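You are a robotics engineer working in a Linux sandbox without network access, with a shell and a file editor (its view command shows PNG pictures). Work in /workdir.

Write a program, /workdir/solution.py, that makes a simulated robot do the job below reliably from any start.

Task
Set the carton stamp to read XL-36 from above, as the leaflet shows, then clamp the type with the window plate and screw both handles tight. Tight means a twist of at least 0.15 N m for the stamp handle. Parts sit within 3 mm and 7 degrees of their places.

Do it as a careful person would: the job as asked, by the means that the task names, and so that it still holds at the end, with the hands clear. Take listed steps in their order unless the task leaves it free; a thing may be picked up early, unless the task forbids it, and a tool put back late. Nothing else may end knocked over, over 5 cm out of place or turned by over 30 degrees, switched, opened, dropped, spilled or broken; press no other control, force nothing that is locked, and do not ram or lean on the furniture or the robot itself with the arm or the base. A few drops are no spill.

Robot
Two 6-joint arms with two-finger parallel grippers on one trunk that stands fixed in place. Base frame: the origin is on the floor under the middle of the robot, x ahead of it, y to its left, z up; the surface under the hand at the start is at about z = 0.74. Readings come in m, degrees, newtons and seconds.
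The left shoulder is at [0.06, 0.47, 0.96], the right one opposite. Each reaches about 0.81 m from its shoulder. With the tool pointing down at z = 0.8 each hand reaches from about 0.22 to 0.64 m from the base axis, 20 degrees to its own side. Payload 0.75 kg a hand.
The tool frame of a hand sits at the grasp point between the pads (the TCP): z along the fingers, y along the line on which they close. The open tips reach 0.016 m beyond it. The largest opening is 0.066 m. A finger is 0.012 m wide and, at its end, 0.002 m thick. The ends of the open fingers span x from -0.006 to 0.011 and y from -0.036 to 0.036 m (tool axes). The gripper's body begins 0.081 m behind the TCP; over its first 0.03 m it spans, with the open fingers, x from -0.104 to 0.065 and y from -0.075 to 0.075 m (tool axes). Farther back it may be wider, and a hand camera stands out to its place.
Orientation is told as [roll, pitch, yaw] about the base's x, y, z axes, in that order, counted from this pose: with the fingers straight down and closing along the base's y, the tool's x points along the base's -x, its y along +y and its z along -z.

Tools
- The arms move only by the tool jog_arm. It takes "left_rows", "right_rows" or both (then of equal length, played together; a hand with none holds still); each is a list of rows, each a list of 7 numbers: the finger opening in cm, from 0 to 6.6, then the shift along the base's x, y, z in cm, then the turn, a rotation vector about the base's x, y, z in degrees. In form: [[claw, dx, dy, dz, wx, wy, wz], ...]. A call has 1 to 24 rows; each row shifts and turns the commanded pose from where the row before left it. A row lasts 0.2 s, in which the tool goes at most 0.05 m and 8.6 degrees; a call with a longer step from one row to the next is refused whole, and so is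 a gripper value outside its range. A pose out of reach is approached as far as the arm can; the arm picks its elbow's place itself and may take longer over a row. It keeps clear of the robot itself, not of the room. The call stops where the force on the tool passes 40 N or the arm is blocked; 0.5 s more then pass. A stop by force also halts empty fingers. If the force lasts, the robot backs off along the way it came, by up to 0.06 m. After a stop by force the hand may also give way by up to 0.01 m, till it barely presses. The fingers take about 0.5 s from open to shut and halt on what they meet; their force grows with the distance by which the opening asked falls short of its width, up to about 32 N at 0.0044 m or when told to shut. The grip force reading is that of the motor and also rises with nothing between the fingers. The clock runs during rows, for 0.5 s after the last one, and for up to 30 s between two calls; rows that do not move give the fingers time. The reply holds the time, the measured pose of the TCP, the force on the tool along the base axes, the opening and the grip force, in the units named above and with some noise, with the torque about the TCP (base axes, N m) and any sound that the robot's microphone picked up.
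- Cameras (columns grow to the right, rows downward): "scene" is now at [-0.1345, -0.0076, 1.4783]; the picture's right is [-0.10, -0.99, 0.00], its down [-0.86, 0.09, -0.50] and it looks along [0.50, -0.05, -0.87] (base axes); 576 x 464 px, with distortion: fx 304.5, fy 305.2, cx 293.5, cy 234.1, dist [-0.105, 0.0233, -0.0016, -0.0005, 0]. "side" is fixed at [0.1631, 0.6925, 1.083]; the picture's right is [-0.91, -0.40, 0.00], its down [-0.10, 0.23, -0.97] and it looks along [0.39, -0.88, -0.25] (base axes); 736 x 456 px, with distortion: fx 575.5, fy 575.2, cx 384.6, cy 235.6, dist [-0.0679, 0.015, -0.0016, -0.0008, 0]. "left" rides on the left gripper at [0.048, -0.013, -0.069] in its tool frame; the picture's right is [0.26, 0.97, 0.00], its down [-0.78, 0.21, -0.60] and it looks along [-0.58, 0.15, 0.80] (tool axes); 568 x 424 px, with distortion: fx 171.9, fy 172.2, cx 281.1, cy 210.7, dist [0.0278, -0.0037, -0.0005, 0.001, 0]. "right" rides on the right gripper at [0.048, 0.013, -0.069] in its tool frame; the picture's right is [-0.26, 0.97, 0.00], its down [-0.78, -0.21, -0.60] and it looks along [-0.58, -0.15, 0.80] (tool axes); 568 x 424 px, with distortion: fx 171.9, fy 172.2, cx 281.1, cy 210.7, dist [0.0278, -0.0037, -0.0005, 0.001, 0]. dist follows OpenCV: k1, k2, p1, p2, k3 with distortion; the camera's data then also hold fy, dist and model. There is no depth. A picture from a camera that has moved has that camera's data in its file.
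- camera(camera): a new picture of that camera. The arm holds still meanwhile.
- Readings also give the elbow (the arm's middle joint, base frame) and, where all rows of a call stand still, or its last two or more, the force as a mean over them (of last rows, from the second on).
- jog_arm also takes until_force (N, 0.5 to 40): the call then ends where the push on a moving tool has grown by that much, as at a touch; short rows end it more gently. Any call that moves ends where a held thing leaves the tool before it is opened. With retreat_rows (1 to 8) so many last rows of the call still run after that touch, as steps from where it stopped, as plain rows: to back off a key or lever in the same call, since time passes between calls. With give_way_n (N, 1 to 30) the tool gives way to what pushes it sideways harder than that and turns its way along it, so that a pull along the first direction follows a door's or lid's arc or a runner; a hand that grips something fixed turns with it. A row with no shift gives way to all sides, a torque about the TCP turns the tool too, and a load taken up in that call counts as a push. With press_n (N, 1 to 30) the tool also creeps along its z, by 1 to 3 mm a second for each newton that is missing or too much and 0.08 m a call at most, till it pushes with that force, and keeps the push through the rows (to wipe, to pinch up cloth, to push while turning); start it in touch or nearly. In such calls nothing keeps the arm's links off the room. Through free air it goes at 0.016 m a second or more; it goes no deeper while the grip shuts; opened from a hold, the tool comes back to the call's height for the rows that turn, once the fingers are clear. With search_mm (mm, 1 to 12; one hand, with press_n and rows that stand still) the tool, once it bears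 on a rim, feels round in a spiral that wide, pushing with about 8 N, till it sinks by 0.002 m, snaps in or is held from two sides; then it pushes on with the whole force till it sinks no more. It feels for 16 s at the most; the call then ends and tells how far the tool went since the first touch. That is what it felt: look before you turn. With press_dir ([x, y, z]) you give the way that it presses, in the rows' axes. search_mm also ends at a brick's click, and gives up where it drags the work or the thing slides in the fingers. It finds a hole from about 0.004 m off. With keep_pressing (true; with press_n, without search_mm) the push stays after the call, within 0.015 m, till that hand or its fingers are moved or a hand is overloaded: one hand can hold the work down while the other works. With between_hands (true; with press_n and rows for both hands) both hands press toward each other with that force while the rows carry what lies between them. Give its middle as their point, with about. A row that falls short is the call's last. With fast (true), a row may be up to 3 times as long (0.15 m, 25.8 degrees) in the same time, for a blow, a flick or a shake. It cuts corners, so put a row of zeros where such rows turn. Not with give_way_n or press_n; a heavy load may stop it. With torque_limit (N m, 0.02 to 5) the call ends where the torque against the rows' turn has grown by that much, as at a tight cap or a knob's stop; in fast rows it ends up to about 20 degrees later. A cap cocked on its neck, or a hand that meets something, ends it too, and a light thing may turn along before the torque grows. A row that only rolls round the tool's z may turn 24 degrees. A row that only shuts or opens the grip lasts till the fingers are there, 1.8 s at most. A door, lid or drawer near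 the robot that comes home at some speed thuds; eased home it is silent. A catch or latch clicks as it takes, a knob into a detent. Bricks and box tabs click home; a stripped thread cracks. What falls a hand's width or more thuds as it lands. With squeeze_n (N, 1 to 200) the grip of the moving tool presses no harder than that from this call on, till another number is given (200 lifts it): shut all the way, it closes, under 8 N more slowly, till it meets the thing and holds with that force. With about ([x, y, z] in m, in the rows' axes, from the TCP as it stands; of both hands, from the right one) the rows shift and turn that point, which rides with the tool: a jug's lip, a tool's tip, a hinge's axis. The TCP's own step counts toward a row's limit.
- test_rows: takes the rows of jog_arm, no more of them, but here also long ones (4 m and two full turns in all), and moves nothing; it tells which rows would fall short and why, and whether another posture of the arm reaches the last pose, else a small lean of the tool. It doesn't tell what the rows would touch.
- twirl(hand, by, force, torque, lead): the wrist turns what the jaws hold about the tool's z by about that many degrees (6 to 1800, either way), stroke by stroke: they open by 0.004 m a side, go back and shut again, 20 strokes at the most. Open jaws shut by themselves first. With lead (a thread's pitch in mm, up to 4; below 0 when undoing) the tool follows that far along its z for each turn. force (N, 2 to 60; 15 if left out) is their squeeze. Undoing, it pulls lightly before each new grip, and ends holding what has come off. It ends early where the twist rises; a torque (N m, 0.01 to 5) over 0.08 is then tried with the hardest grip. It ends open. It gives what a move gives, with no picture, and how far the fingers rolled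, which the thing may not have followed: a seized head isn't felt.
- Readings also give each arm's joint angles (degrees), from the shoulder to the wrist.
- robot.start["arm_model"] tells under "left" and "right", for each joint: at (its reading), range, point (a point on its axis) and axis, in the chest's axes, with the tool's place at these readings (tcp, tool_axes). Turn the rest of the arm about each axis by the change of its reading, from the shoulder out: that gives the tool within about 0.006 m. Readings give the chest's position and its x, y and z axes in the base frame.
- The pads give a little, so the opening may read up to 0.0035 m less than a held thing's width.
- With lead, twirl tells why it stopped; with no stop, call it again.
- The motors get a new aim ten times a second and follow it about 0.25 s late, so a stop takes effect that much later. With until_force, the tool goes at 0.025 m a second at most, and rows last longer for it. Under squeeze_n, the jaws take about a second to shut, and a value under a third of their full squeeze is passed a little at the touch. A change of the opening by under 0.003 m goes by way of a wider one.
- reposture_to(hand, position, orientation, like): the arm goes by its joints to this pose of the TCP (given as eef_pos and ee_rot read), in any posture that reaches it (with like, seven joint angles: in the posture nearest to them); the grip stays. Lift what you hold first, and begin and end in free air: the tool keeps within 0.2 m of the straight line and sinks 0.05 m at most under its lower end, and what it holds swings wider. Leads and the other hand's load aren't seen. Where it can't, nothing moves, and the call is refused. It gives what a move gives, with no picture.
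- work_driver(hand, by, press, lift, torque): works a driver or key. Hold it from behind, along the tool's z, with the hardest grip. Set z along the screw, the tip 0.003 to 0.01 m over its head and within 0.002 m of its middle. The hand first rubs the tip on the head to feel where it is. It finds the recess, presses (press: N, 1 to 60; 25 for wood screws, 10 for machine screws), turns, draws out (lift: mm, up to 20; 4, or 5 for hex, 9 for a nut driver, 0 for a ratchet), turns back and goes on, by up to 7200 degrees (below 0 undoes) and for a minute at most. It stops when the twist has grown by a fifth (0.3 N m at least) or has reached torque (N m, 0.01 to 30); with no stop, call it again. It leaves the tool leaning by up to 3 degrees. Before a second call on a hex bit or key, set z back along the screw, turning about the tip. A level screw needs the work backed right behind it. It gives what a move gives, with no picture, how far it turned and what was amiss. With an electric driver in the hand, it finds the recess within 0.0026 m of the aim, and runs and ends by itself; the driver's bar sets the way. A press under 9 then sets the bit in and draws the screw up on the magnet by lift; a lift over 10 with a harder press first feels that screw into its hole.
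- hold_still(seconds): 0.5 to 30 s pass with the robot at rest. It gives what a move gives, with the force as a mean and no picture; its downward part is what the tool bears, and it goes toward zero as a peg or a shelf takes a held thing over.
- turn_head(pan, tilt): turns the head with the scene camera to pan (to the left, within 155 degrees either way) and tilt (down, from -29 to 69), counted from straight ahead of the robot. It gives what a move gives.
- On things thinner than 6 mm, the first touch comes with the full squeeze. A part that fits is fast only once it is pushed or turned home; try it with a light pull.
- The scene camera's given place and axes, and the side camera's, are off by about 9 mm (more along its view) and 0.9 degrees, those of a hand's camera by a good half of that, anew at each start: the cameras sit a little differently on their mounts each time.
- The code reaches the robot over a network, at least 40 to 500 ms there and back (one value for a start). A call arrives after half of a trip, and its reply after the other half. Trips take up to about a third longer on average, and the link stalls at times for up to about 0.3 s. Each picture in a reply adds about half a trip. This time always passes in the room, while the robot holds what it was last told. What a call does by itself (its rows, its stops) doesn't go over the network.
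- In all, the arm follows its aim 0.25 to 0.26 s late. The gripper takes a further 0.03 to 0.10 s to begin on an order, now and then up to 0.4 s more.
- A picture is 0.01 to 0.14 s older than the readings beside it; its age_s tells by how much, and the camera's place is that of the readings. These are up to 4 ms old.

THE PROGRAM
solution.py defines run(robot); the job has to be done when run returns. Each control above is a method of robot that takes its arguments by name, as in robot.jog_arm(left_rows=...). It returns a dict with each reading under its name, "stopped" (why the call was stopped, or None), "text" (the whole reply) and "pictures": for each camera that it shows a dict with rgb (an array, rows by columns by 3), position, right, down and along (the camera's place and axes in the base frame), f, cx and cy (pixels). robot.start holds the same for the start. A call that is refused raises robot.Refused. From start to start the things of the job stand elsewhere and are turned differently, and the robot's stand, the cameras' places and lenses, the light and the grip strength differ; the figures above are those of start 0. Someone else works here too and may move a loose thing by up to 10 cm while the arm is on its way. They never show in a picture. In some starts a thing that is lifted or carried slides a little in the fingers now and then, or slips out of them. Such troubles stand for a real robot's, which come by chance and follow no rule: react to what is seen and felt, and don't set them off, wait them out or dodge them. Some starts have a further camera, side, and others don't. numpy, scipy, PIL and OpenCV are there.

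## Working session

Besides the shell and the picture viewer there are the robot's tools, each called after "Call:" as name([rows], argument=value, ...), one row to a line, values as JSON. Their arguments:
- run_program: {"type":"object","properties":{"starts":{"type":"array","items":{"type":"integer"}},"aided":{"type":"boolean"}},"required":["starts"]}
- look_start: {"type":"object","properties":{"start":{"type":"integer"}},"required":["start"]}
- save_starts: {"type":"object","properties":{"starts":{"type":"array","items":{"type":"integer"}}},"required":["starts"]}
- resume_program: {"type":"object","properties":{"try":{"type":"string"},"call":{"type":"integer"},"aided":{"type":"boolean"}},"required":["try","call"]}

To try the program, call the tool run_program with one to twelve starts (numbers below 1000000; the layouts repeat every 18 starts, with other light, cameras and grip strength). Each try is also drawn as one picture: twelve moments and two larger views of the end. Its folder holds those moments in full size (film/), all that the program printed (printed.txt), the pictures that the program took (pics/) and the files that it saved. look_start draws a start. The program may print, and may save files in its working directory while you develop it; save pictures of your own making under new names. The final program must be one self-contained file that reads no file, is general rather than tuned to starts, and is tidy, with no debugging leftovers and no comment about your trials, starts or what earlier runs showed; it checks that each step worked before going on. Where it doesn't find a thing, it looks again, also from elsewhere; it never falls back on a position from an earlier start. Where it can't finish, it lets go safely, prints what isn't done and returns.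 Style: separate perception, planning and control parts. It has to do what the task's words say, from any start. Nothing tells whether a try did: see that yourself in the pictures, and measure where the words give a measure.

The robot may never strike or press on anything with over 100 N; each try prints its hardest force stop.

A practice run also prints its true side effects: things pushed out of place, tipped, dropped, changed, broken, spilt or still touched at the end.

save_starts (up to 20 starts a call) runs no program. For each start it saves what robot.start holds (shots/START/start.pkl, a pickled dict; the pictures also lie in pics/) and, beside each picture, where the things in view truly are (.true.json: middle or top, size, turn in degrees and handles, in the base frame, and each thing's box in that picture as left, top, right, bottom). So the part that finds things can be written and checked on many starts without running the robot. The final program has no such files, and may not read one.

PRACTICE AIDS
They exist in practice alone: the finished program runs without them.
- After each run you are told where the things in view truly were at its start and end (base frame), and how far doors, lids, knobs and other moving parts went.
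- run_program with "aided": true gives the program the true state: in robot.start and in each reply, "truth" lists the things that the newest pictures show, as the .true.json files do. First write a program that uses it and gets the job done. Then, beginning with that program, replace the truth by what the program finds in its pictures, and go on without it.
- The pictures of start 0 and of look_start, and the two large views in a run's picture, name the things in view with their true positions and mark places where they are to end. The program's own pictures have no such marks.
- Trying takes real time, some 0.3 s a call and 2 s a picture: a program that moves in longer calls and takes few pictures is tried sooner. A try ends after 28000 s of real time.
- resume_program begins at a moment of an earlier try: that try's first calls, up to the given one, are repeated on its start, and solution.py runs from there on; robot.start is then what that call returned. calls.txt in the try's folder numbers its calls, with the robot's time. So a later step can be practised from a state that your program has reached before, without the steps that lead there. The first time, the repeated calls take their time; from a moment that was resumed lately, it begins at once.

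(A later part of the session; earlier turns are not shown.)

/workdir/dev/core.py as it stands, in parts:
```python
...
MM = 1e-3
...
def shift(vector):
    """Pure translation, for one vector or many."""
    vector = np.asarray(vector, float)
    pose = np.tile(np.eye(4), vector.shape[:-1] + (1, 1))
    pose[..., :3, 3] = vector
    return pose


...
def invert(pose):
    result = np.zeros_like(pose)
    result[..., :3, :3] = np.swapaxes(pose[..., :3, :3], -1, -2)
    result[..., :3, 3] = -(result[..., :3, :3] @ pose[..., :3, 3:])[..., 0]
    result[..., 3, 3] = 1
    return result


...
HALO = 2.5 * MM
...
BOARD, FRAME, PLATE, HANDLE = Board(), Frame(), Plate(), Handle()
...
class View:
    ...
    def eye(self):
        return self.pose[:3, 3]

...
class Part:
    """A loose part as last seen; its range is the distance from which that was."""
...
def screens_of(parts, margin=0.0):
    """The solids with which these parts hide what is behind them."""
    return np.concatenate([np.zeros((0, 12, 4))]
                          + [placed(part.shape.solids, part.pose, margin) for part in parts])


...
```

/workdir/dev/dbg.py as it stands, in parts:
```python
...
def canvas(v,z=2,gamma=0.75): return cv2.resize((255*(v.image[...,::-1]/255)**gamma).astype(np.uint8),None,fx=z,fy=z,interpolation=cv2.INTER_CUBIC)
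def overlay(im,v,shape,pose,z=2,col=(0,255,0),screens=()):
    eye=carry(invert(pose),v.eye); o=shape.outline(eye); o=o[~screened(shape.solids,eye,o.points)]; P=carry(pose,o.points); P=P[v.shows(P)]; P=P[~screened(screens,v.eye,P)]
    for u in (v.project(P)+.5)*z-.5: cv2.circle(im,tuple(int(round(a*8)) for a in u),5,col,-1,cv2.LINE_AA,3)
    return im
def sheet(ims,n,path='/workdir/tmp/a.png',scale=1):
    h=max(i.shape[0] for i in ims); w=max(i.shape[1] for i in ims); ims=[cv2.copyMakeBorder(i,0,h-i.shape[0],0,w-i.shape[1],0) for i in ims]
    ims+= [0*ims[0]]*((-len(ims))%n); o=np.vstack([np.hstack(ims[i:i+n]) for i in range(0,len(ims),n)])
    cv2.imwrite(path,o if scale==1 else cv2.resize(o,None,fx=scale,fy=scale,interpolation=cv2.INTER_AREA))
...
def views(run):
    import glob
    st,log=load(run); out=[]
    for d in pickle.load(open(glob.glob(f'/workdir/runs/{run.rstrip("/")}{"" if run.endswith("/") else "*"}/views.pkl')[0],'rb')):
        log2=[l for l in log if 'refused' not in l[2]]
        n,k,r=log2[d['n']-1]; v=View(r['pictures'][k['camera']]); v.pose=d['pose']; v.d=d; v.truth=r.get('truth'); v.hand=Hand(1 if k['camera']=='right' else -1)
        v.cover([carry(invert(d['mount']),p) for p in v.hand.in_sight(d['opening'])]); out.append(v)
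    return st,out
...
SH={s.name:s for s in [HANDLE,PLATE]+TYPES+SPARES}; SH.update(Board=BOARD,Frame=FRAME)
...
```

```bash
cd /workdir && cat src/e_motion.py src/f_planner.py
```

```text
# ======================================================================================
# Planning: reach, clearance, viewpoints and routes
# ======================================================================================

LOWEST_JOINTS = np.array([-120, -60, 28, -165, 12, -168]) * DEG
HIGHEST_JOINTS = np.array([120, 69, 150, 165, 123, 168]) * DEG
TRAVEL_HEIGHT = 66 * MM
DOWN = spin(Y, np.pi)


def leaning(azimuth, tilt, roll):
    """The tool pointing down with its wrist leaning to the azimuth; roll 0 puts its camera low."""
    return spin(Z, azimuth + np.pi) @ spin(Y, -tilt) @ DOWN @ spin(Z, roll)


def strain(joints):
    """How awkward postures are: 0 when easy, 1 at a joint's limit, infinite beyond."""
    room = np.minimum(joints - LOWEST_JOINTS, HIGHEST_JOINTS - joints)
    easy = np.array([10, 8, 18, 20, 15, 15]) * DEG
    return np.where(room.min(-1) < 0, np.inf, (np.clip(1 - room / easy, 0, 1) ** 2).max(-1))


def passable(path):
    """Whether the postures keep near the joints' limits and follow each other without a leap."""
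    beyond = np.maximum(LOWEST_JOINTS - path, path - HIGHEST_JOINTS)
    return (beyond < np.maximum(beyond[0], 0) + 6 * DEG).all() and (abs(np.diff(path, axis=0)) < 40 * DEG).all()


def effort(start, joints):
    """Roughly the seconds that it takes to go from one posture to others."""
    return (abs(joints - start) * (3.5, 3.5, 2, 1.6, 1.6, 1.6)).max(-1)


def nearby(solids, points, margin):
    """The solids that may come within the margin of the points."""
    corners = np.array(list(itertools.product(*zip(points.min(0), points.max(0)))))
    heights = corners @ solids[..., :3].reshape(-1, 3).T + solids[..., 3].ravel()
    return solids[heights.min(0).reshape(solids.shape[:2]).max(-1) < margin]


def clearance(solids, points, margins=0.0, enough=0.025):
    """The smallest gap between the solids and points with margins round them."""
    margins, smallest = np.broadcast_to(margins, len(points)), enough
    low = points[:, 2] < TRAVEL_HEIGHT
    for chosen in (low, ~low):
        near = nearby(solids, points[chosen], enough) if chosen.any() else ()
        if len(near):
            smallest = min(smallest, (distances(near, points[chosen]).min(-1) - margins[chosen]).min())
    return smallest


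def viewpoint(arm, solids, target, distance, sideways=None):
    """A tool pose from which the hand's camera sees the target well; or None.

    The camera looks down at it or, given a level direction, aslant from that side.
    """
    azimuths, tilts, rolls, ranges = np.array(list(itertools.product(
        np.arange(0, 360, 20) * DEG, np.arange(5, 66, 12) * DEG, np.arange(0, 360, 30) * DEG,
        distance * np.array([1, 1.25, 1.6])))).T
    tools = leaning(azimuths, tilts, rolls)
    sight = tools[:, :3, :3] @ unit(np.array([-0.12, -0.05 * arm.chain.sign, 1]))
    tools[:, :3, 3] = target - sight * ranges[:, None] - tools[:, :3, :3] @ arm.calibration.mount[:3, 3]
    joints = arm.calibration.joints(tools)
    wanted = -Z if sideways is None else -unit(sideways + Z)
    costs = (3 * strain(joints) + 0.5 * effort(arm.joints, joints) + 25 * (1 - sight @ wanted)
             + 8 * (ranges / distance - 1))
    skin = arm.hand.skin(WIDEST_OPENING)
    for index in np.argsort(costs)[:300]:
        points = carry(tools[index], skin)
        if (np.isfinite(costs[index]) and points[:, 2].min() > TRAVEL_HEIGHT - 6 * MM
                and clearance(solids, points) > 0.02):
            return tools[index]
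    return None


def straight(arm, start, goal, point=np.zeros(3)):
    """Postures that take a point of the tool along a line while the tool turns evenly."""
    pivot = carry(start, point)
    step = gap(goal, start, pivot)
    count = 2 + int(max(np.linalg.norm(step[:3]) / (5 * MM), np.linalg.norm(step[3:]) / (2 * DEG)))
    return arm.calibration.joints(np.array([nudge(start, share * step, pivot)
                                            for share in np.linspace(0, 1, count)]))


def lifting(arm, goal):
    """Postures straight up to a goal, as nearly as the joints' limits allow."""
    return np.clip(straight(arm, arm.tool, goal), np.minimum(LOWEST_JOINTS - 4 * DEG, arm.joints),
                   np.maximum(HIGHEST_JOINTS + 2 * DEG, arm.joints))


def hovering(arm, site, tool, load=NO_POINTS):
    """The tool pose, raised until the hand and its load can travel: over the stamp and all loose parts."""
    points = carry(tool, np.vstack([arm.hand.skin(0), arm.hand.skin(WIDEST_OPENING), load]))
    lift, stamp = max(TRAVEL_HEIGHT - points[:, 2].min(), 0), screens_of(site.seated)
    while clearance(stamp, points + lift * Z) < 14 * MM:
        lift += 4 * MM
    return shift(lift * Z) @ tool


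def route(arm, site, goal, load):
    """Postures that lift the hand and its load (points in the tool frame), cross over, go down."""
    skin, solids = np.vstack([arm.hand.skin(0), arm.hand.skin(WIDEST_OPENING), load]), site.solids()

    def raised(joints, height):
        tools = arm.calibration.tool(joints)
        lowest = carry(tools, skin)[..., 2].min(-1)
        lifted = arm.calibration.joints(shift(np.maximum(height - lowest, 0)[..., None] * Z) @ tools)
        return np.clip(joints + wrap(lifted - joints), LOWEST_JOINTS - 4 * DEG, HIGHEST_JOINTS + 2 * DEG)

    start = lifting(arm, hovering(arm, site, arm.tool, load))[-1]
    end = arm.calibration.joints(hovering(arm, site, goal, load))
    for height, drawn_in in itertools.product(TRAVEL_HEIGHT + np.array([0, 0.045, 0.09]), (0, 1, 2)):
        first, last = raised(start, height), raised(end, height)
        shares = np.linspace(0, 1, 6 + int(8 * effort(first, last)))[:, None]
        bow = drawn_in * np.sin(np.pi * shares) * np.array([0, -14, 18, 0, 0, 0]) * DEG
        across = raised(first + shares * (last - first) + bow, height)
        gaps = [clearance(solids, carry(tool, skin)) for tool in arm.calibration.tool(across)]
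        if min(gaps) >= min(12 * MM, gaps[0] - MM, gaps[-1] - MM):
            return np.vstack([straight(arm, arm.tool, arm.calibration.tool(first)), across,
                              straight(arm, arm.calibration.tool(last), goal)])
    raise Trouble(f"no clear way for the {arm.name} hand")


def paced(chain, path, speed):
    """One posture to a row along the path, with a gentle start and stop."""
    if not passable(path):
        raise Trouble("a move is out of the arm's reach")
    tools = chain.tool(path)
    shifts = np.linalg.norm(np.diff(tools[:, :3, 3], axis=0), axis=1)
    turns = Rotation.from_matrix(tools[1:, :3, :3] @ np.swapaxes(tools[:-1, :3, :3], 1, 2)).magnitude()
    progress = np.r_[0, np.cumsum(np.maximum(shifts / (0.2 * speed), turns / (7.6 * DEG)) + 1e-9)]
    count = int(np.ceil(progress[-1] + 0.9))
    paces = np.minimum(np.minimum(np.arange(count), np.arange(count)[::-1]) * 0.5 + 0.5, 1)
    marks = np.cumsum(paces) / paces.sum() * progress[-1]
    return np.array([np.interp(marks, progress, joint) for joint in path.T]).T
# ======================================================================================
# Planning: grasps, regrasps and turning strokes
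# ======================================================================================

STEEPEST_TILT = 63 * DEG
STEADY_ELBOW = 42 * DEG
FINGER_ROOM = 10 * MM
SLEWS = np.array([0, 10, -10, 20, -20, 30, -30, 40, -40, 55, -55, 70, -70, 85, -85]) * DEG


class Move:
    """One pick and place. The grasp is the tool's pose in the frame of the part."""

    def __init__(self, arm, grasp, width, source, target, square, final):
        self.arm, self.grasp, self.width = arm, grasp, width
        self.source, self.target, self.square, self.final = source, target, square, final


def grasps_of(shape):
    """Tool poses all round each grip of a shape, in its frame, and the width held in each."""
    grasps, widths, angles = [], [], np.arange(0, 360, 5) * DEG
    for (axis, point, width, overreach), sign in itertools.product(shape.grips, (1, -1)):
        across, square = np.roll(axis, -1), np.eye(4)
        square[:3, :3] = np.c_[across, sign * axis, np.cross(across, sign * axis)]
        grasps.append(shift(point) @ spin(axis, angles) @ square @ shift(overreach * Z - Hand.TIP))
        widths.append(np.full(len(angles), width))
    return np.concatenate(grasps), np.concatenate(widths)


def tightness(room):
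    return np.where(room > 0.3 * MM, 2 * (1 - np.minimum(room / (8 * MM), 1)) ** 2, np.inf)


def ground_room(hand, tools):
    """How far the hand keeps above the board and the table."""
    extremes = carry(tools, hand.skin(0)[hand.extremes] * (1, 0, 1))
    return (extremes[..., 2] - BOARD.ground(extremes) - hand.margins[hand.extremes]).min(-1)


def reach_costs(arm, poses, grasps, skew=4 * DEG):
    """How awkward each grasp is for an arm with the part in each pose; infinite if it can't be."""
    ups = poses[:, 2, :3]
    usable = (ups @ grasps[:, :3, 2].T < -np.cos(STEEPEST_TILT)) & (abs(ups @ grasps[:, :3, 1].T) < np.sin(skew))
    rows, columns = np.nonzero(usable)
    tools = poses[rows] @ grasps[columns]
    tilts = np.arccos(np.clip(-tools[:, 2, 2], -1, 1))
    costs = np.full(usable.shape, np.inf)
    costs[rows, columns] = (4 * strain(arm.calibration.joints(tools)) + tightness(ground_room(arm.hand, tools))
                            + (tilts / (48 * DEG)) ** 3 + 0.3 * abs(tools[:, 2, 1]) / skew)
    return costs


def crowding(arm, solids, tool, opening):
    """The cost of having the hand this close to the solids, beyond that of the ground's nearness."""
    room = clearance(solids, carry(tool, arm.hand.skin(opening)), arm.hand.margins, 8 * MM)
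    return max(tightness(room) - min(tightness(ground_room(arm.hand, tool)), 2), 0)


def blindness(shape, lowness):
    """The cost of a poor view of a held part: a type shows its sign from above, a handle its foot from the side.

    The lowness is the sine of the hand's tilt towards its camera.
    """
    if shape is HANDLE:
        return np.where(lowness > 0.2, 5 * np.maximum(0.45 - lowness, 0), np.inf)
    return 1.5 * (lowness > 0) * (shape is not PLATE)


def span(part, tool):
    """How far the fingers must be apart to pass a part."""
    return 2 * abs(carry(invert(tool) @ part.pose, part.shape.corners)[:, 1]).max()


def resting_places(part, others, turns):
    """Poses with each of the turns, at all yaws, on the free spots in front of the stamp."""
    spots = np.mgrid[-0.26:-0.05:0.038, -0.24:0.3:0.045, 0:1].reshape(3, -1).T
    spots[:, 2] = BOARD.ground(spots)
    radius = np.linalg.norm(part.shape.corners - part.shape.centre, axis=1).max() + 14 * MM
    rim = spin(Z, np.arange(12) * 30 * DEG)[:, :3, 0] * radius
    patch = np.vstack([0 * Z, rim / 2, rim]) + 5 * MM * Z
    spots = [spot for spot in spots
             if (BOARD.ground(spot + patch) == spot[2]).all() and clearance(others, spot + patch) > 4 * MM]
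    return np.array([shift(spot) @ spin(Z, yaw) @ part.shape.resting(turn, 0 * Z) for spot in spots
                     for turn in turns for yaw in np.arange(0, 360, 15) * DEG]).reshape(-1, 4, 4)


class Transfer:
    """Finds the cheapest chain of picks and places that takes a part to its goal.

    Without a goal the part is just put somewhere else. Only a part that stands goes to its goal.
    """

    def __init__(self, arms, site, part, goal, avoided=()):
        self.arms, self.part, self.others = arms, part, site.solids(without=part)
        shape = part.shape
        self.grasps, self.widths = grasps_of(shape)
        if part.stands and shape is HANDLE:
            sources, slews = part.pose @ spin(Z, shape.turns), 0 * shape.turns
        else:
            slews = SLEWS[:1 if shape is PLATE else None]
            sources = [nudge(part.pose, np.r_[0 * Z, slew * Z], part.centre) for slew in slews]
        turns = [np.eye(4)] if part.stands else [np.eye(4), turn_of(part.pose)]
        stops = resting_places(part, self.others, turns)
        goals = np.zeros((0, 4, 4)) if goal is None else goal @ spin(Z, shape.turns)
        self.poses = np.concatenate([sources, stops, goals])
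        self.kinds = np.repeat(["source", "stop", "goal"], [len(sources), len(stops), len(goals)])
        self.costs = np.hstack([reach_costs(arm, self.poses, self.grasps) for arm in arms])
        self.costs[:len(sources)] += abs(slews[:, None]) / (4 * DEG)
        self.ready = self.poses[:, 2, 2] > np.cos(12 * DEG)
        self.ready[:len(sources)] &= slews == 0
        for arm, tool in avoided:
            miss = self.poses[:len(sources), None, :3, :3] @ self.grasps[:, :3, :3] - tool[:3, :3]
            self.costs[:len(sources)] += 4 * np.hstack([(other is arm) & (np.linalg.norm(miss, axis=(2, 3)) < 0.4)
                                                        for other in arms])
        places = self.poses[:, :3, 3]
        away = np.linalg.norm(places - part.centre, axis=1)
        if goal is None:
            self.ends = np.where((self.kinds == "stop") & (away > 0.08), 4 * away, np.inf)
        else:
            self.ends = np.where(self.kinds == "goal", 0, np.inf)
            lowness = -(goals[:, None, 2, :3] @ self.grasps[:, :3, 0].T)[:, 0]
            self.costs[self.kinds == "goal"] += np.tile(blindness(shape, lowness), len(arms))
            away += np.linalg.norm(places - goal[:3, 3], axis=1)
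        self.tolls = np.where(self.kinds == "stop", 3 + 4 * away, np.where(self.kinds == "goal", 0, np.inf))
        self.checked = np.zeros(self.costs.shape, bool)

    def _chain(self):
        """The (pose, action, next pose) steps that are cheapest by the costs known so far."""
        remaining, ready, stages = self.ends, self.ready.astype(int), []
        for _ in range(1 if np.isfinite(self.ends[self.kinds == "stop"]).any() else 4):
            arrivals = self.costs + (remaining + self.tolls)[:, None]
            targets = np.array([arrivals[self.kinds != "goal"].argmin(0), arrivals.argmin(0)])
            totals = self.costs + arrivals[targets, np.arange(targets.shape[1])][ready]
            stages.append((totals.argmin(1), targets))
            remaining = np.minimum(totals.min(1), self.ends)
        pose = remaining[self.kinds == "source"].argmin()
        chain = []
        while np.isfinite(remaining[pose]) and not np.isfinite(self.ends[pose]):
            actions, targets = stages.pop()
            chain.append((pose, actions[pose], targets[ready[pose], actions[pose]]))
            pose = chain[-1][2]
        return chain

    def _check(self, pose, action):
        arm, index = self.arms[action // len(self.grasps)], action % len(self.grasps)
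        tool, width = self.poses[pose] @ self.grasps[index], self.widths[index]
        solids, spanned = self.others, width
        if self.part.shape is PLATE:
            solids = np.concatenate([solids, placed(PLATE.bulk, self.poses[pose])])
        elif self.kinds[pose] == "source":
            spanned = span(self.part, tool)
        self.costs[pose, action] += crowding(arm, solids, tool, spanned + FINGER_ROOM)
        if self.kinds[pose] == "goal":
            self.costs[pose, action] += min(crowding(arm, self.others, tool, width - 3 * MM), 6)
        self.checked[pose, action] = True

    def first_move(self):
        """The first move of the cheapest chain that is clear of everything; or None."""
        for _ in range(300):
            chain = self._chain()
            if not chain:
                return None
            touched = [(pose, action) for source, action, target in chain for pose in (source, target)]
            if all(self.checked[entry] for entry in touched):
                source, action, target = chain[0]
                index = action % len(self.grasps)
                self.found = chain  # dev
                return Move(self.arms[action // len(self.grasps)], self.grasps[index], self.widths[index],
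                            self.poses[source], self.poses[target], self.ready[source], self.kinds[target] == "goal")
            for pose in {pose for pose, _ in touched}:
                for action in np.flatnonzero(np.isfinite(self.costs[pose]) & ~self.checked[pose]):
                    self._check(pose, action)
        return None


def plan_move(arms, site, part, goal, avoided):
    """The part to move next and its move: towards the goal, or else a neighbour out of the way."""
    neighbours = sorted((other for other in site.loose if other is not part and other.shape not in SPARES
                         and np.linalg.norm(other.centre - part.centre) < 0.08),
                        key=lambda other: np.linalg.norm(other.centre - part.centre))
    for moved, place in [(part, goal)] + [(other, None) for other in neighbours]:
        move = Transfer(arms, site, moved, place, avoided).first_move()
        if move:
            return moved, move
    part.inspected = part.visited = False
    raise Trouble(f"the {part.shape.name} is out of reach")


def plan_put_down(arm, site, part, grasp, width):
    """A free place where a held part can be set down, standing if that can be; or None."""
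    others = site.solids()
    poses = resting_places(part, others, part.shape.rests)
    if not len(poses):
        return None
    costs = (reach_costs(arm, poses, grasp[None], 20 * DEG)[:, 0] + 3 * (poses[:, 2, 2] < 0.9)
             + 4 * np.linalg.norm(poses[:, :3, 3] - part.centre, axis=1))
    for index in np.argsort(costs)[:200]:
        if costs[index] + crowding(arm, others, poses[index] @ grasp, width + FINGER_ROOM) < np.inf:
            return poses[index]
    return None


def plan_stroke(arms, site, handle):
    """The arm, the first grasp and the angle of the longest easy clockwise stroke on a handle."""
    others, turns = site.solids(without=handle), spin(Z, -np.arange(144) * 5 * DEG)
    grasps = grasps_of(HANDLE)[0]
    grasps = grasps[grasps[:, 2, 2] < -np.cos(41 * DEG)]
    strokes = []
    for arm in arms:
        for grasp, costs in zip(grasps, reach_costs(arm, handle.pose @ turns, grasps).T):
            tools = handle.pose @ turns @ grasp
            joints = arm.calibration.joints(tools)
            easy = [cost < 2.2 and elbow > STEADY_ELBOW and crowding(arm, others, tool, WIDEST_OPENING) < 0.5
                    for cost, elbow, tool in zip(costs[:72], joints[:, 2], tools)] * 2
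            smooth = abs(np.diff(joints, axis=0)).max(1) < 13 * DEG
            first = 0
            for last in range(143):
                if not easy[last]:
                    first = last + 1
                elif not (smooth[last] and easy[last + 1]):
                    strokes.append((min(last - first, 50) * (2 - grasp[2, 2]) - costs[first:last + 1].mean(),
                                    arm, turns[first:last + 1] @ grasp))
                    first = last + 1
    _, arm, stroke = max(strokes, key=lambda stroke: stroke[0], default=(0, None, ()))
    if len(stroke) < 7:
        raise Trouble("a handle cannot be turned")
    return arm, stroke[0], (len(stroke) - 1) * 5 * DEG
```

```bash
cd /workdir && cat tmp/f5.py && cat tmp/w2.py && cat dev/dbg.py && cat dev/t.py && cat dev/ed.py
```

```text
import sys,glob; sys.path.insert(0,'/workdir/dev')
from dbg import *
from multiprocessing import Pool
np.set_printoptions(precision=1)
# tracker replay: keeps its own frame estimate through the run
def one(d):
    cv2.setNumThreads(1)
    r=d.split('/')[-1]; st,V=views(r+'/'); y0=[t for t in st['truth'] if t['name']=='stamp board'][0]['centre'][1]; O=np.array([.52,y0,.751]); out=[]; G=np.eye(4); n=0; E=[]
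    for i,v in enumerate(V):
        d=v.d; s=Site(shift(O)); s.landmarks=Landmarks(G); s.seated=[Part(SH[a],G@invert(d['frame'])@p) for a,p in d['seated']]; s.loose=[Part(SH[a],p,g) for a,p,g in d['loose']]
        for p in s.seated: p.inspected=True
        held=[Part(SH[d['held'][0]],d['held'][1])] if d['held'] else []
        s.track_frame(v,held); n+=not np.allclose(s.frame,G); G=s.frame
        t=[t for t in v.truth if t['name']=='stamp frame']
        if t:
            e=np.r_[(G[:2,3]+O[:2]-t[0]['centre'][:2])/MM,np.degrees(np.arctan2(G[1,0],G[0,0]))-t[0]['yaw']-90]; E.append(e)
            if abs(e).max()>1.6: out.append(f'{i}{e}')
    return r,'moves',n,np.std(E,0),len(out),*out[:6]
if __name__=='__main__':
    for o in Pool(2).map(one,[d for p in sys.argv[1:] for d in sorted(glob.glob(f'/workdir/runs/{p}*'))]): print(*o)
import sys,glob; sys.path.insert(0,'/workdir/dev')
from dbg import *
np.set_printoptions(precision=1)
run=sys.argv[1]; st,V=views(run+'/'); y0=[t for t in st['truth'] if t['name']=='stamp board'][0]['centre'][1]; O=np.array([.52,y0,.751])
for i in range(int(sys.argv[2]),min(len(V),int(sys.argv[3]))):
    v=V[i]; F=v.d['frame']
    print(i,v.d['n'],'est',np.r_[F[:2,3]/MM,np.degrees(np.arctan2(F[1,0],F[0,0]))],*[(t['name'][6:8],((np.array(t['centre'])-O)/MM).round(0).tolist(),t['yaw'],t.get('tilt','')) for t in v.truth if t['name'] in('stamp handle','stamp frame')])
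import sys; sys.path.insert(0,'/workdir/dev')
import pickle, time
from core import *
import core
np.set_printoptions(precision=2,suppress=True,linewidth=200)
def canvas(v,z=2,gamma=0.75): return cv2.resize((255*(v.image[...,::-1]/255)**gamma).astype(np.uint8),None,fx=z,fy=z,interpolation=cv2.INTER_CUBIC)
def overlay(im,v,shape,pose,z=2,col=(0,255,0),screens=()):
    eye=carry(invert(pose),v.eye); o=shape.outline(eye); o=o[~screened(shape.solids,eye,o.points)]; P=carry(pose,o.points); P=P[v.shows(P)]; P=P[~screened(screens,v.eye,P)]
    for u in (v.project(P)+.5)*z-.5: cv2.circle(im,tuple(int(round(a*8)) for a in u),5,col,-1,cv2.LINE_AA,3)
    return im
def sheet(ims,n,path='/workdir/tmp/a.png',scale=1):
    h=max(i.shape[0] for i in ims); w=max(i.shape[1] for i in ims); ims=[cv2.copyMakeBorder(i,0,h-i.shape[0],0,w-i.shape[1],0) for i in ims]
    ims+= [0*ims[0]]*((-len(ims))%n); o=np.vstack([np.hstack(ims[i:i+n]) for i in range(0,len(ims),n)])
    cv2.imwrite(path,o if scale==1 else cv2.resize(o,None,fx=scale,fy=scale,interpolation=cv2.INTER_AREA))
def tool_read(r,h):
    T=shift(r[h+'_eef_pos']); T[:3,:3]=Rotation.from_euler('xyz',r[h+'_ee_rot'],degrees=True).as_matrix()@np.diag([-1.,1,-1]); return T
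def load(run):
    import glob
    f=open(glob.glob(f'/workdir/runs/{run.rstrip("/")}{"" if run.endswith("/") else "*"}/log.pkl')[0],'rb'); out=[]
    try:
        while True: out.append(pickle.load(f))
    except (EOFError,pickle.UnpicklingError): pass
    return out[0],out[1:]
def views(run):
    import glob
    st,log=load(run); out=[]
    for d in pickle.load(open(glob.glob(f'/workdir/runs/{run.rstrip("/")}{"" if run.endswith("/") else "*"}/views.pkl')[0],'rb')):
        log2=[l for l in log if 'refused' not in l[2]]
        n,k,r=log2[d['n']-1]; v=View(r['pictures'][k['camera']]); v.pose=d['pose']; v.d=d; v.truth=r.get('truth'); v.hand=Hand(1 if k['camera']=='right' else -1)
        v.cover([carry(invert(d['mount']),p) for p in v.hand.in_sight(d['opening'])]); out.append(v)
    return st,out
def crop(v,p,half=50,z=4,gamma=.75):
    u=v.project(np.array(p)); im=cv2.getRectSubPix(v.image,(2*half,2*half),tuple(u)); return cv2.resize((255*(im[...,::-1]/255)**gamma).astype(np.uint8),None,fx=z,fy=z,interpolation=cv2.INTER_CUBIC)
class FakeRobot:
    def __init__(s,st): s.start=st
def replay(run):
    """yields (name, arm, view, d) with joints as read"""
    import glob
    st,log=load(run); log=[l for l in log if 'refused' not in l[2]]; arms={n:Arm(FakeRobot(st),n) for n in('left','right')}
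    D={d['n']:d for d in pickle.load(open(glob.glob(f'/workdir/runs/{run.rstrip("/")}{"" if run.endswith("/") else "*"}/views.pkl')[0],'rb'))}
    for i,(n,k,r) in enumerate(log):
        if 'time' in r:
            for a in arms.values(): a._read(r)
        if n=='camera' and k['camera']=='scene' and arms['left'].calibration is None:
            B=find_board(View(r['pictures']['scene']))
            for a in arms.values(): a.calibration=Calibration(a.chain,invert(B)@a.shoulder,a.mount)
        elif n=='camera' and k['camera'] in arms:
            a=arms[k['camera']]; a.robot.camera=lambda camera:r; v=a.picture(); v.d=D.get(i+1,{}); yield a,v
def survey():
    for run,L in pickle.load(open('/workdir/tmp/survey.pkl','rb')).items():
        for im,f,c,k,pose,free,d in L:
            v=View(dict(rgb=im,f=f[0],fy=f[1],cx=c[0],cy=c[1],dist=k,right=X,down=Y,along=Z,position=0*X)); v.pose=pose; v.free=free; v.d=d; v.run=run; yield v
NAMES={'letter x type':0,'letter l type':1,'dash type':2,'figure three type':3,'figure six type':4}
def shape_of(name): return TYPES[NAMES[name]] if name in NAMES else PLATE if 'plate' in name else HANDLE
def crop_overlay(v,shape,pose,p,half=45,z=3,col=(0,255,0)):
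    im=crop(v,p,half,z); u0=v.project(np.array(p)); eye=carry(invert(pose),v.eye); o=shape.outline(eye); o=o[~screened(shape.solids,eye,o.points)]
    for u in (v.project(carry(pose,o.points))-u0+half)*z-.5: cv2.circle(im,tuple(int(round(a*8)) for a in u),4,col,-1,cv2.LINE_AA,3)
    return im
SH={s.name:s for s in [HANDLE,PLATE]+TYPES+SPARES}; SH.update(Board=BOARD,Frame=FRAME)
def state(run,n):
    import glob
    d=sorted(glob.glob(f'/workdir/runs/{run}*'))[0]; st=pickle.load(open(d+'/log.pkl','rb')); R=FakeRobot(st); R.Refused=KeyError
    class U(pickle.Unpickler):
        def persistent_load(s,k): return R if k=='robot' else Trouble if k=='trouble' else KeyError if k=='refused' else st if k=='reply' else Hand(1 if k=='hand1' else -1) if k[:4]=='hand' else SH[k[5:]]
        def find_class(s,m,n): return getattr(core,n) if hasattr(core,n) and not m.startswith(('numpy','builtins','functools')) else super().find_class(m,n)
    return U(open(f'{d}/state_{n}.pkl','rb')).load()
def show(run,idx,n=3,z=1.1):
    V=views(run)[1]; ims=[]
    for i in idx:
        v=V[i]; d=v.d; im=canvas(v,z); parts=[Part(SH[a],p) for a,p in d['seated']]+[Part(SH[a],p) for a,p,_ in d['loose']]+([Part(SH[d['held'][0]],d['held'][1])] if d['held'] else [])
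        scr=np.concatenate([BOARD.solids,screens_of(parts)]); overlay(im,v,FRAME,d['frame'],z,screens=scr)
        for p in parts: overlay(im,v,p.shape,p.pose,z,(0,0,255),scr)
        cv2.putText(im,f"{i} n{d['n']}",(5,18),0,.6,(0,255,255),2); ims.append(im)
    sheet(ims,n)
def handle_views():
    for o in pickle.load(open('/workdir/tmp/handles.pkl','rb')):
        v=View(dict(rgb=o['im'],f=o['f'][0],fy=o['f'][1],cx=o['c'][0],cy=o['c'][1],dist=o['k'],right=X,down=Y,along=Z,position=0*X)); v.pose=o['cam']; v.free=o['free']; v.d=o['d']; v.o=o; yield v
# tracing tail: trace() goes to trace.txt, views to views.pkl, job state to state_N.pkl
np.set_printoptions(precision=1,suppress=True,linewidth=220)
import os as _os, traceback as _tb
_R=None; _F=open('trace.txt','w'); _V=[]; _J=[]; _t0=_time.time()
def trace(tag,*a):
    if tag=='look':
        v,arm=a[:2]; h=_J[0].cell.hold; site=_J[0].cell.site
        _V.append(dict(n=_R.n,pose=v.pose,tool=arm.tool,opening=arm.opening,mount=arm.calibration.mount,ok=a[2],frame=site.frame,held=h and (h.shape.name,h.part.pose),loose=[(p.shape.name,p.pose,p.range) for p in site.loose],seated=[(p.shape.name,p.pose) for p in site.seated]))
        _pickle.dump(_V,open('views.pkl','wb')); a=(len(_V)-1,arm.name[0])+a[2:]
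    if tag in('step','move','mishap'): save_state()
    print(f"{_R.n:4d} {_R.last['time']:5.0f} {tag}",*[np.round(x,1) if isinstance(x,(float,np.floating)) else x for x in a],file=_F,flush=True)
_SH={s.name:s for s in [HANDLE,PLATE]+TYPES+SPARES}; _SH.update(Board=BOARD,Frame=FRAME)
_CL=('Assembly','Job','Workcell','Arm','Chain','Calibration','Site','Part','Hold','Landmarks','Outline')
class _P(_pickle.Pickler):
    def persistent_id(s,o):
        if o is _R: return 'robot'
        if o is _R.Refused: return 'refused'
        if isinstance(o,Shape): return 'shape'+o.name
        if o is BOARD or o is FRAME: return 'shape'+type(o).__name__
        if isinstance(o,Hand): return 'hand%d'%(o is _J[0].cell.arms[1].hand)
        if isinstance(o,dict) and 'pictures' in o: return 'reply'
        if o is Trouble: return 'trouble'
class _U(_pickle.Unpickler):
    def persistent_load(s,k): return _R if k=='robot' else Trouble if k=='trouble' else _R.Refused if k=='refused' else _R.start if k=='reply' else Hand(1 if k=='hand1' else -1) if k[:4]=='hand' else _SH[k[5:]]
    def find_class(s,m,n): return globals()[n] if n in _CL else super().find_class(m,n)
def save_state():
    import sys,types
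    m=sys.modules.setdefault(Job.__module__,types.ModuleType(Job.__module__))
    for k in _CL: setattr(m,k,globals()[k])
    _P(open(f'state_{_R.n}.pkl','wb')).dump(_J[0])
_run=run; _init=Job.__init__
def _job_init(s,robot): _init(s,robot); _J.append(s)
Job.__init__=_job_init
def resume(path):
    job=_U(open(path,'rb')).load(); _J.append(job); return job
def run(robot):
    global _R
    _R=Recorder(robot)
    try: (main if 'main' in globals() else _run)(_R)
    except Exception: print(_tb.format_exc()[-900:]); print(_tb.format_exc(),file=_F,flush=True)
    L=open('trace.txt').read().splitlines()
    print('calls',_R.n,'sim',_R.last['time'],'real %.0f'%(_time.time()-_t0),'mishaps',[l[11:70] for l in L if ' mishap ' in l])
def edit(p,*pairs):
    p='/workdir/src/'+p+'.py' if '/' not in p else p
    s=open(p).read()
    for a,b in pairs:
        if isinstance(a,tuple):
            i=s.index(a[0]); assert s.count(a[0])==1,(p,a[0],s.count(a[0])); j=len(s) if a[1] is None else s.index(a[1],i); s=s[:i]+b+s[j:]
        else:
            assert s.count(a)==1,(p,a,s.count(a)); s=s.replace(a,b)
    open(p,'w').write(s)
```

```bash
cd /workdir && grep -n "laying" -A48 runs/029_start206/trace.txt | cut -c1-150; cp -r src tmp/src_029
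```

```text
156: 222   487 step laying the window plate
157- 224   490 frame 0.78/63 1.00/81 [-0.6 -0.3 -0. ]
158- 224   490 look 48 r True [ 0.  -0.3  0.2  0.  -0.  -0. ]
159- 224   490 move plate right True [120.1 -70.3  12.7] True [-0.3 -0.2 35. ]
160- 227   502 frame 0.90/36 0.98/38 [ 0.7  0.6 -0.2]
161- 227   502 look 49 r True [-0.2 -0.5 -0.2  0.1 -0.1 -0. ]
162- 231   510 at grasp [ 1.1  0.6  0.7  0.3 -0.7  0.2]
163- 232   511 gripped 37.0 37.8
164- 235   516 look 50 r True [-0.6 -0.4 -0.   0.1 -0.1 -0. ]
165- 235   516 held plate 0.97/254 0.97/254 [ 0.3  0.4  0.3 -0.4  0.7 -0.3] False
166- 237   518 look 51 r True [-0.4 -0.4 -0.1  0.1 -0.1 -0. ]
167- 237   518 held plate 0.98/258 0.98/258 [ 0.5  0.4  0.1 -0.5  0.3 -0.3] False
168- 238   520 aligned [ 0.4  0.3  0.1 -0.1  0.2  0.2]
169- 239   523 lowered [ 0.7 -0.5 -3.2  0.2 -0.2  0. ]
170- 240   523 look 52 r True [-0.3 -0.5 -0.1  0.1 -0.1 -0. ]
171- 240   523 held plate 0.97/256 0.97/256 [ 0.3  0.5  0.4 -0.3  0.6 -0.3] False
172- 240   523 foot -2.6
173- 241   525 plate down [ 1.6 -1.   6.7  0.1 -0.5 -0. ]
174- 244   529 frame 0.68/45 0.96/65 [-2.2  0.2 -0.1]
175- 244   529 look 53 r True [-0.3 -0.2 -0.3  0.1 -0.1 -0. ]
176- 244   529 seated plate 0.44/99 [ 0.3  0.1 -0.1  0.8 -0.4  0.1]
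177- 246   532 frame 0.18/8 0.77/34 [-1.2 -0.   0.1]
178- 246   532 look 54 r True [ 0.7 -0.   0.7 -0.1  0.   0.2]
179- 246   532 seated plate 0.32/174 [-1.8 -2.9  2.7  1.8  0.7  0.2]
180- 246   532 mishap the plate is not in its place
181- 250   537 frame 0.09/13 0.86/128 [ 2.8 -0.9 -0.1]
182- 250   537 look 55 r True [-0.3  0.1 -0.2 -0.  -0.   0. ]
183- 252   541 look 56 r True [-0.1 -0.  -0.1  0.   0.  -0. ]
184- 254   544 frame 0.83/95 0.84/98 [-0.3  0.6 -0. ]
185- 254   544 look 57 r True [ 0.3 -0.3  0.  -0.   0.1 -0. ]
186- 256   549 frame 0.52/31 0.63/38 [0.3 2.1 0.1]
187- 256   549 look 58 r True [ 0.1  0.3  0.1 -0.1 -0.   0.1]
188- 258   553 frame 0.70/47 0.75/50 [0.1 1.1 0.1]
189- 258   553 look 59 r True [-0.5  0.1  0.1 -0.  -0.  -0.1]
190- 260   558 frame 0.22/5 0.61/14 [-0.5 -5.6  5.3]
191- 260   558 look 60 r True [ 0.6  0.3  0.1  0.   0.1 -0. ]
192- 262   562 frame 0.43/14 0.70/26 [-1.3  2.6  0.4]
193- 262   562 look 61 r True [ 2.3 -1.   0.6  0.2  0.4  0.2]
194- 264   567 frame 0.61/17 0.99/27 [1.4 3.4 0. ]
195- 264   567 look 62 r True [-0.4 -0.2  0.4 -0.1 -0.2  0. ]
196- 267   576 look 63 l True [-0.2 -0.2  0.5  0.1 -0.1 -0.1]
197- 269   581 look 64 l True [-0.1 -0.2  0.   0.1  0.  -0. ]
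198- 271   584 look 65 l False [-0. -0. -0.  0.  0.  0.]
199- 273   588 look 66 l True [-0.2 -0.2 -0.2  0.  -0.1  0. ]
200- 275   593 frame 0.63/95 0.59/92 [-0.7  2.2  0.1]
201- 275   593 look 67 l True [-0.5 -0.3  0.   0.  -0.1 -0. ]
202- 277   598 frame 0.69/56 0.69/58 [0.3 0.7 0.1]
203- 277   598 look 68 l True [-0.2  0.2 -0.5  0.  -0.1 -0.1]
204- 279   603 frame 0.91/51 0.93/53 [-0.2  0.6  0. ]
```

```bash
cd /workdir && grep -n "laying" -A16 runs/029_start205/trace.txt | cut -c1-150; python tmp/w2.py 029_start193 46 62 | cut -c1-200; time python tmp/f5.py 027 029
```

```text
145: 187   406 step laying the window plate
146- 189   409 frame 0.81/51 0.97/61 [-0.5  0.4  0.1]
147- 189   409 look 41 r True [ 0.1 -0.  -0.1 -0.  -0.  -0. ]
148- 189   409 move plate right True [120.  -70.3  12.8] True [-0.3  0.5 35. ]
149- 192   421 look 42 r True [-0.2 -0.2  0.1  0.   0.  -0.1]
150- 195   427 at grasp [ 0.5 -0.1 -0.1 -0.4  0.3 -0. ]
151- 196   429 gripped 37.0 37.8
152- 198   434 mishap the right arm stopped: stopped in row 9 (right hand): the held thing left the tool; the commanded pose is now the measured one
153- 203   439 frame 0.45/66 0.69/101 [ 0.6 -0.4 -0.1]
154- 203   439 look 43 r True [ 0.   0.1 -0.  -0.  -0.  -0. ]
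155- 205   443 look 44 r True [-0.2  0.1  0.2 -0.   0.  -0. ]
156- 207   446 frame 0.79/92 0.80/93 [ 0.1 -0.  -0.1]
157- 207   446 look 45 r True [-0.3 -0.1  0.  -0.1 -0.  -0. ]
158- 209   452 frame 0.70/43 0.79/48 [ 0.6  1.1 -0.1]
159- 209   452 look 46 r True [ 0.3  0.4  0.2 -0.1  0.   0.1]
160- 211   456 look 47 r True [ 0.6  0.6  0.3 -0.1  0.1 -0. ]
161- 213   459 frame 0.81/20 0.98/24 [ 0.6  2.1 -0.1]
46 205 est [ 0.1  0.  -0.1] ('ha', [-96.0, 44.0, 24.0], -14.0, 0) ('ha', [-80.0, -93.0, 24.0], -72.0, 0) ('fr', [0.0, 0.0, 24.0], -90.0, 0)
47 207 est [ 0.1  0.  -0.1] ('ha', [-96.0, 44.0, 24.0], -14.0, 0) ('ha', [-80.0, -93.0, 24.0], -72.0, 0) ('fr', [0.0, 0.0, 24.0], -90.0, 0)
48 211 est [ 0.1  0.  -0.1] ('ha', [-96.0, 44.0, 24.0], -14.0, 0) ('ha', [-80.0, -93.0, 24.0], -72.0, 0) ('fr', [0.0, 0.0, 24.0], -90.0, 0)
49 217 est [ 0.1  0.  -0.1] ('ha', [-1.0, 68.0, 92.0], -39.0, 1) ('ha', [-80.0, -93.0, 24.0], -72.0, 0) ('fr', [0.0, 0.0, 24.0], -90.0, 0)
50 219 est [ 0.1  0.  -0.1] ('ha', [1.0, 71.0, 78.0], -39.0, 0) ('ha', [-80.0, -93.0, 24.0], -72.0, 0) ('fr', [0.0, 0.0, 24.0], -90.0, 0)
51 222 est [ 5.7 -0.  -0.1] ('ha', [0.0, 70.0, 67.0], -39.0, 0) ('ha', [-80.0, -93.0, 24.0], -72.0, 0) ('fr', [0.0, 0.0, 24.0], -90.0, 0)
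52 227 est [ 5.2 -0.1 -0.1] ('ha', [0.0, 70.0, 67.0], -37.0, 0) ('ha', [-80.0, -93.0, 24.0], -72.0, 0) ('fr', [0.0, 0.0, 24.0], -90.0, 0)
53 229 est [ 5.2 -0.1 -0.1] ('ha', [0.0, 70.0, 67.0], -37.0, 0) ('ha', [-80.0, -93.0, 24.0], -72.0, 0) ('fr', [0.0, 0.0, 24.0], -90.0, 0)
54 233 est [ 0.6 -0.7  0.6] ('ha', [0.0, 70.0, 67.0], -38.0, 0) ('ha', [-80.0, -93.0, 24.0], -72.0, 0) ('fr', [0.0, 0.0, 24.0], -90.0, 0)
55 240 est [-0.  -0.3 -0. ] ('ha', [0.0, 72.0, 90.0], -22.0, 2) ('ha', [-80.0, -93.0, 24.0], -72.0, 0) ('fr', [0.0, 0.0, 24.0], -90.0, 0)
56 242 est [-0.  -0.3 -0. ] ('ha', [-1.0, 70.0, 81.0], -23.0, 1) ('ha', [-80.0, -93.0, 24.0], -72.0, 0) ('fr', [0.0, 0.0, 24.0], -90.0, 0)
57 247 est [-0.  -0.3 -0. ] ('ha', [-1.0, 71.0, 71.0], -23.0, 2) ('ha', [-80.0, -93.0, 24.0], -72.0, 0) ('fr', [0.0, 0.0, 24.0], -90.0, 0)
58 252 est [-0.1  0.1  0.3] ('ha', [0.0, 70.0, 67.0], -20.0, 0) ('ha', [-80.0, -93.0, 24.0], -72.0, 0) ('fr', [0.0, 0.0, 24.0], -90.0, 0)
59 255 est [-0.1  0.1  0.3] ('ha', [0.0, 70.0, 67.0], -20.0, 0) ('ha', [-80.0, -93.0, 24.0], -72.0, 0) ('fr', [0.0, 0.0, 24.0], -90.0, 0)
60 257 est [-0.1  0.1  0.3] ('ha', [0.0, 70.0, 67.0], -20.0, 0) ('ha', [-80.0, -93.0, 24.0], -72.0, 0) ('fr', [0.0, 0.0, 24.0], -90.0, 0)
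61 263 est [0.  1.  0.6] ('ha', [0.0, 70.0, 67.0], -20.0, 0) ('ha', [1.0, -69.0, 91.0], -44.0, 0) ('fr', [0.0, 0.0, 24.0], -90.0, 0)
027_start1 moves 25 [0.5 0.4 0.4] 2 100[-1.6  1.1  0.3] 101[-1.6  1.1  0.3]
027_start10 moves 27 [0.6 0.4 0.2] 1 39[4.3 0.2 0. ]
027_start11 moves 31 [1.  2.  0.5] 30 9[-0.2 -3.6 -0. ] 10[ 0.4 -4.4  0.1] 11[-0.2 -4.4 -0. ] 35[-0.1 -3.   0. ] 36[-0.1 -3.   0. ] 37[ 0.1 -3.8  0.1]
027_start12 moves 20 [0.4 0.3 0.2] 3 35[1.6 0.2 0.8] 36[1.6 0.2 0.8] 37[1.6 0.2 0.8]
027_start4 moves 29 [0.6 0.4 0.2] 2 26[ 4.7 -0.  -0.1] 27[ 3.  0. -0.]
027_start5 moves 19 [0.5 0.4 0.4] 4 90[2.  0.6 1.6] 91[2.  0.6 1.6] 92[2.  0.6 1.6] 111[0.6 0.9 1.7]
027_start6 moves 25 [0.6 0.5 0.3] 5 1[-2.1  1.6  0.1] 2[-1.1  1.7  0.2] 3[-1.1  1.7  0.2] 77[ 0.5  1.9 -0.3] 91[-1.8 -0.4 -0.5]
027_start9 moves 21 [0.5 0.4 0.3] 4 71[-1.9 -0.1 -0.4] 73[-1.8  0.1 -0.1] 76[-2.   0.6 -0.4] 78[-2.   0.2 -1.2]
029_start193 moves 34 [0.7 0.4 0.2] 1 51[ 5.7 -0.  -0.1]
029_start194 moves 19 [0.5 0.2 0.3] 3 104[-1.8  0.1  0.1] 105[-1.8  0.1  0.1] 106[-1.8  0.1  0.1]
029_start195 moves 17 [0.6 0.4 0.4] 0
029_start196 moves 17 [0.3 0.3 0.2] 0
029_start197 moves 24 [0.6 0.4 0.2] 4 115[-1.7  0.2 -0.2] 116[-1.7  0.2 -0.2] 117[-1.7 -0.8 -0.2] 118[-1.7 -0.8 -0.2]
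029_start198 moves 17 [0.7 0.4 0.3] 3 75[2.5 1.1 1.1] 76[2.5 1.1 1.1] 103[0.6 1.8 0.4]
029_start200 moves 14 [0.5 0.4 0.2] 2 100[-1.8 -0.5 -0.3] 101[-1.8 -0.5 -0.3]
029_start201 moves 19 [0.5 0.3 0.2] 5 101[-1.7 -0.1 -0.2] 104[-1.9  0.4 -0.2] 105[-1.9  0.4 -0.2] 106[-1.9  0.4 -0.2] 107[-1.9  0.4 -0.2]
029_start205 moves 12 [0.4 0.3 0.1] 0
029_start206 moves 11 [0.4 4.5 0.1] 23 53[-2.6 -0.1 -0.1] 54[-2.6 -0.1 -0.1] 82[ -0.1 -11.3   0.2] 83[ -0.1 -11.3   0.2] 84[ -0.1 -11.3   0.2] 85[ -0.1 -11.3   0.2]
029_start207 moves 20 [0.5 0.3 0.1] 1 1[ 2.4  1.1 -0. ]
029_start208 moves 19 [0.4 0.3 0.3] 1 114[0.7 0.6 1.6]
real	1m58.609s
user	3m40.134s
sys	0m3.055s
```

```bash
cd /workdir && cat > tmp/f6.py <<'EOF'
import sys; sys.path.insert(0,'/workdir/dev')
from dbg import *
ims=[]
for r,i,e in [('029_start207',1,(2.4,1.1)),('027_start11',9,(0,-3.6)),('027_start11',35,(0,-3)),('027_start10',39,(4.3,0)),('027_start4',26,(4.7,0)),('029_start193',51,(5.7,0))]:
    v=views(r+'/')[1][i]; d=v.d; z=1.15; im=canvas(v,z)
    back=invert(d['frame']); parts=[Part(SH[a],back@p) for a,p in d['seated']]+[Part(SH[a],p) for a,p,_ in d['loose']]+([Part(SH[d['held'][0]],d['held'][1])] if d['held'] else [])
    scr=np.concatenate([BOARD.solids,screens_of(parts,HALO)]); overlay(im,v,FRAME,np.eye(4),z,screens=scr); overlay(im,v,FRAME,shift(np.r_[e,0]*MM),z,(0,0,255),screens=scr)
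    cv2.putText(im,f"{r} {i}",(5,18),0,.6,(0,255,255),2); ims.append(im)
sheet(ims,3)
EOF
python tmp/f6.py
```

```text
(no output)
```

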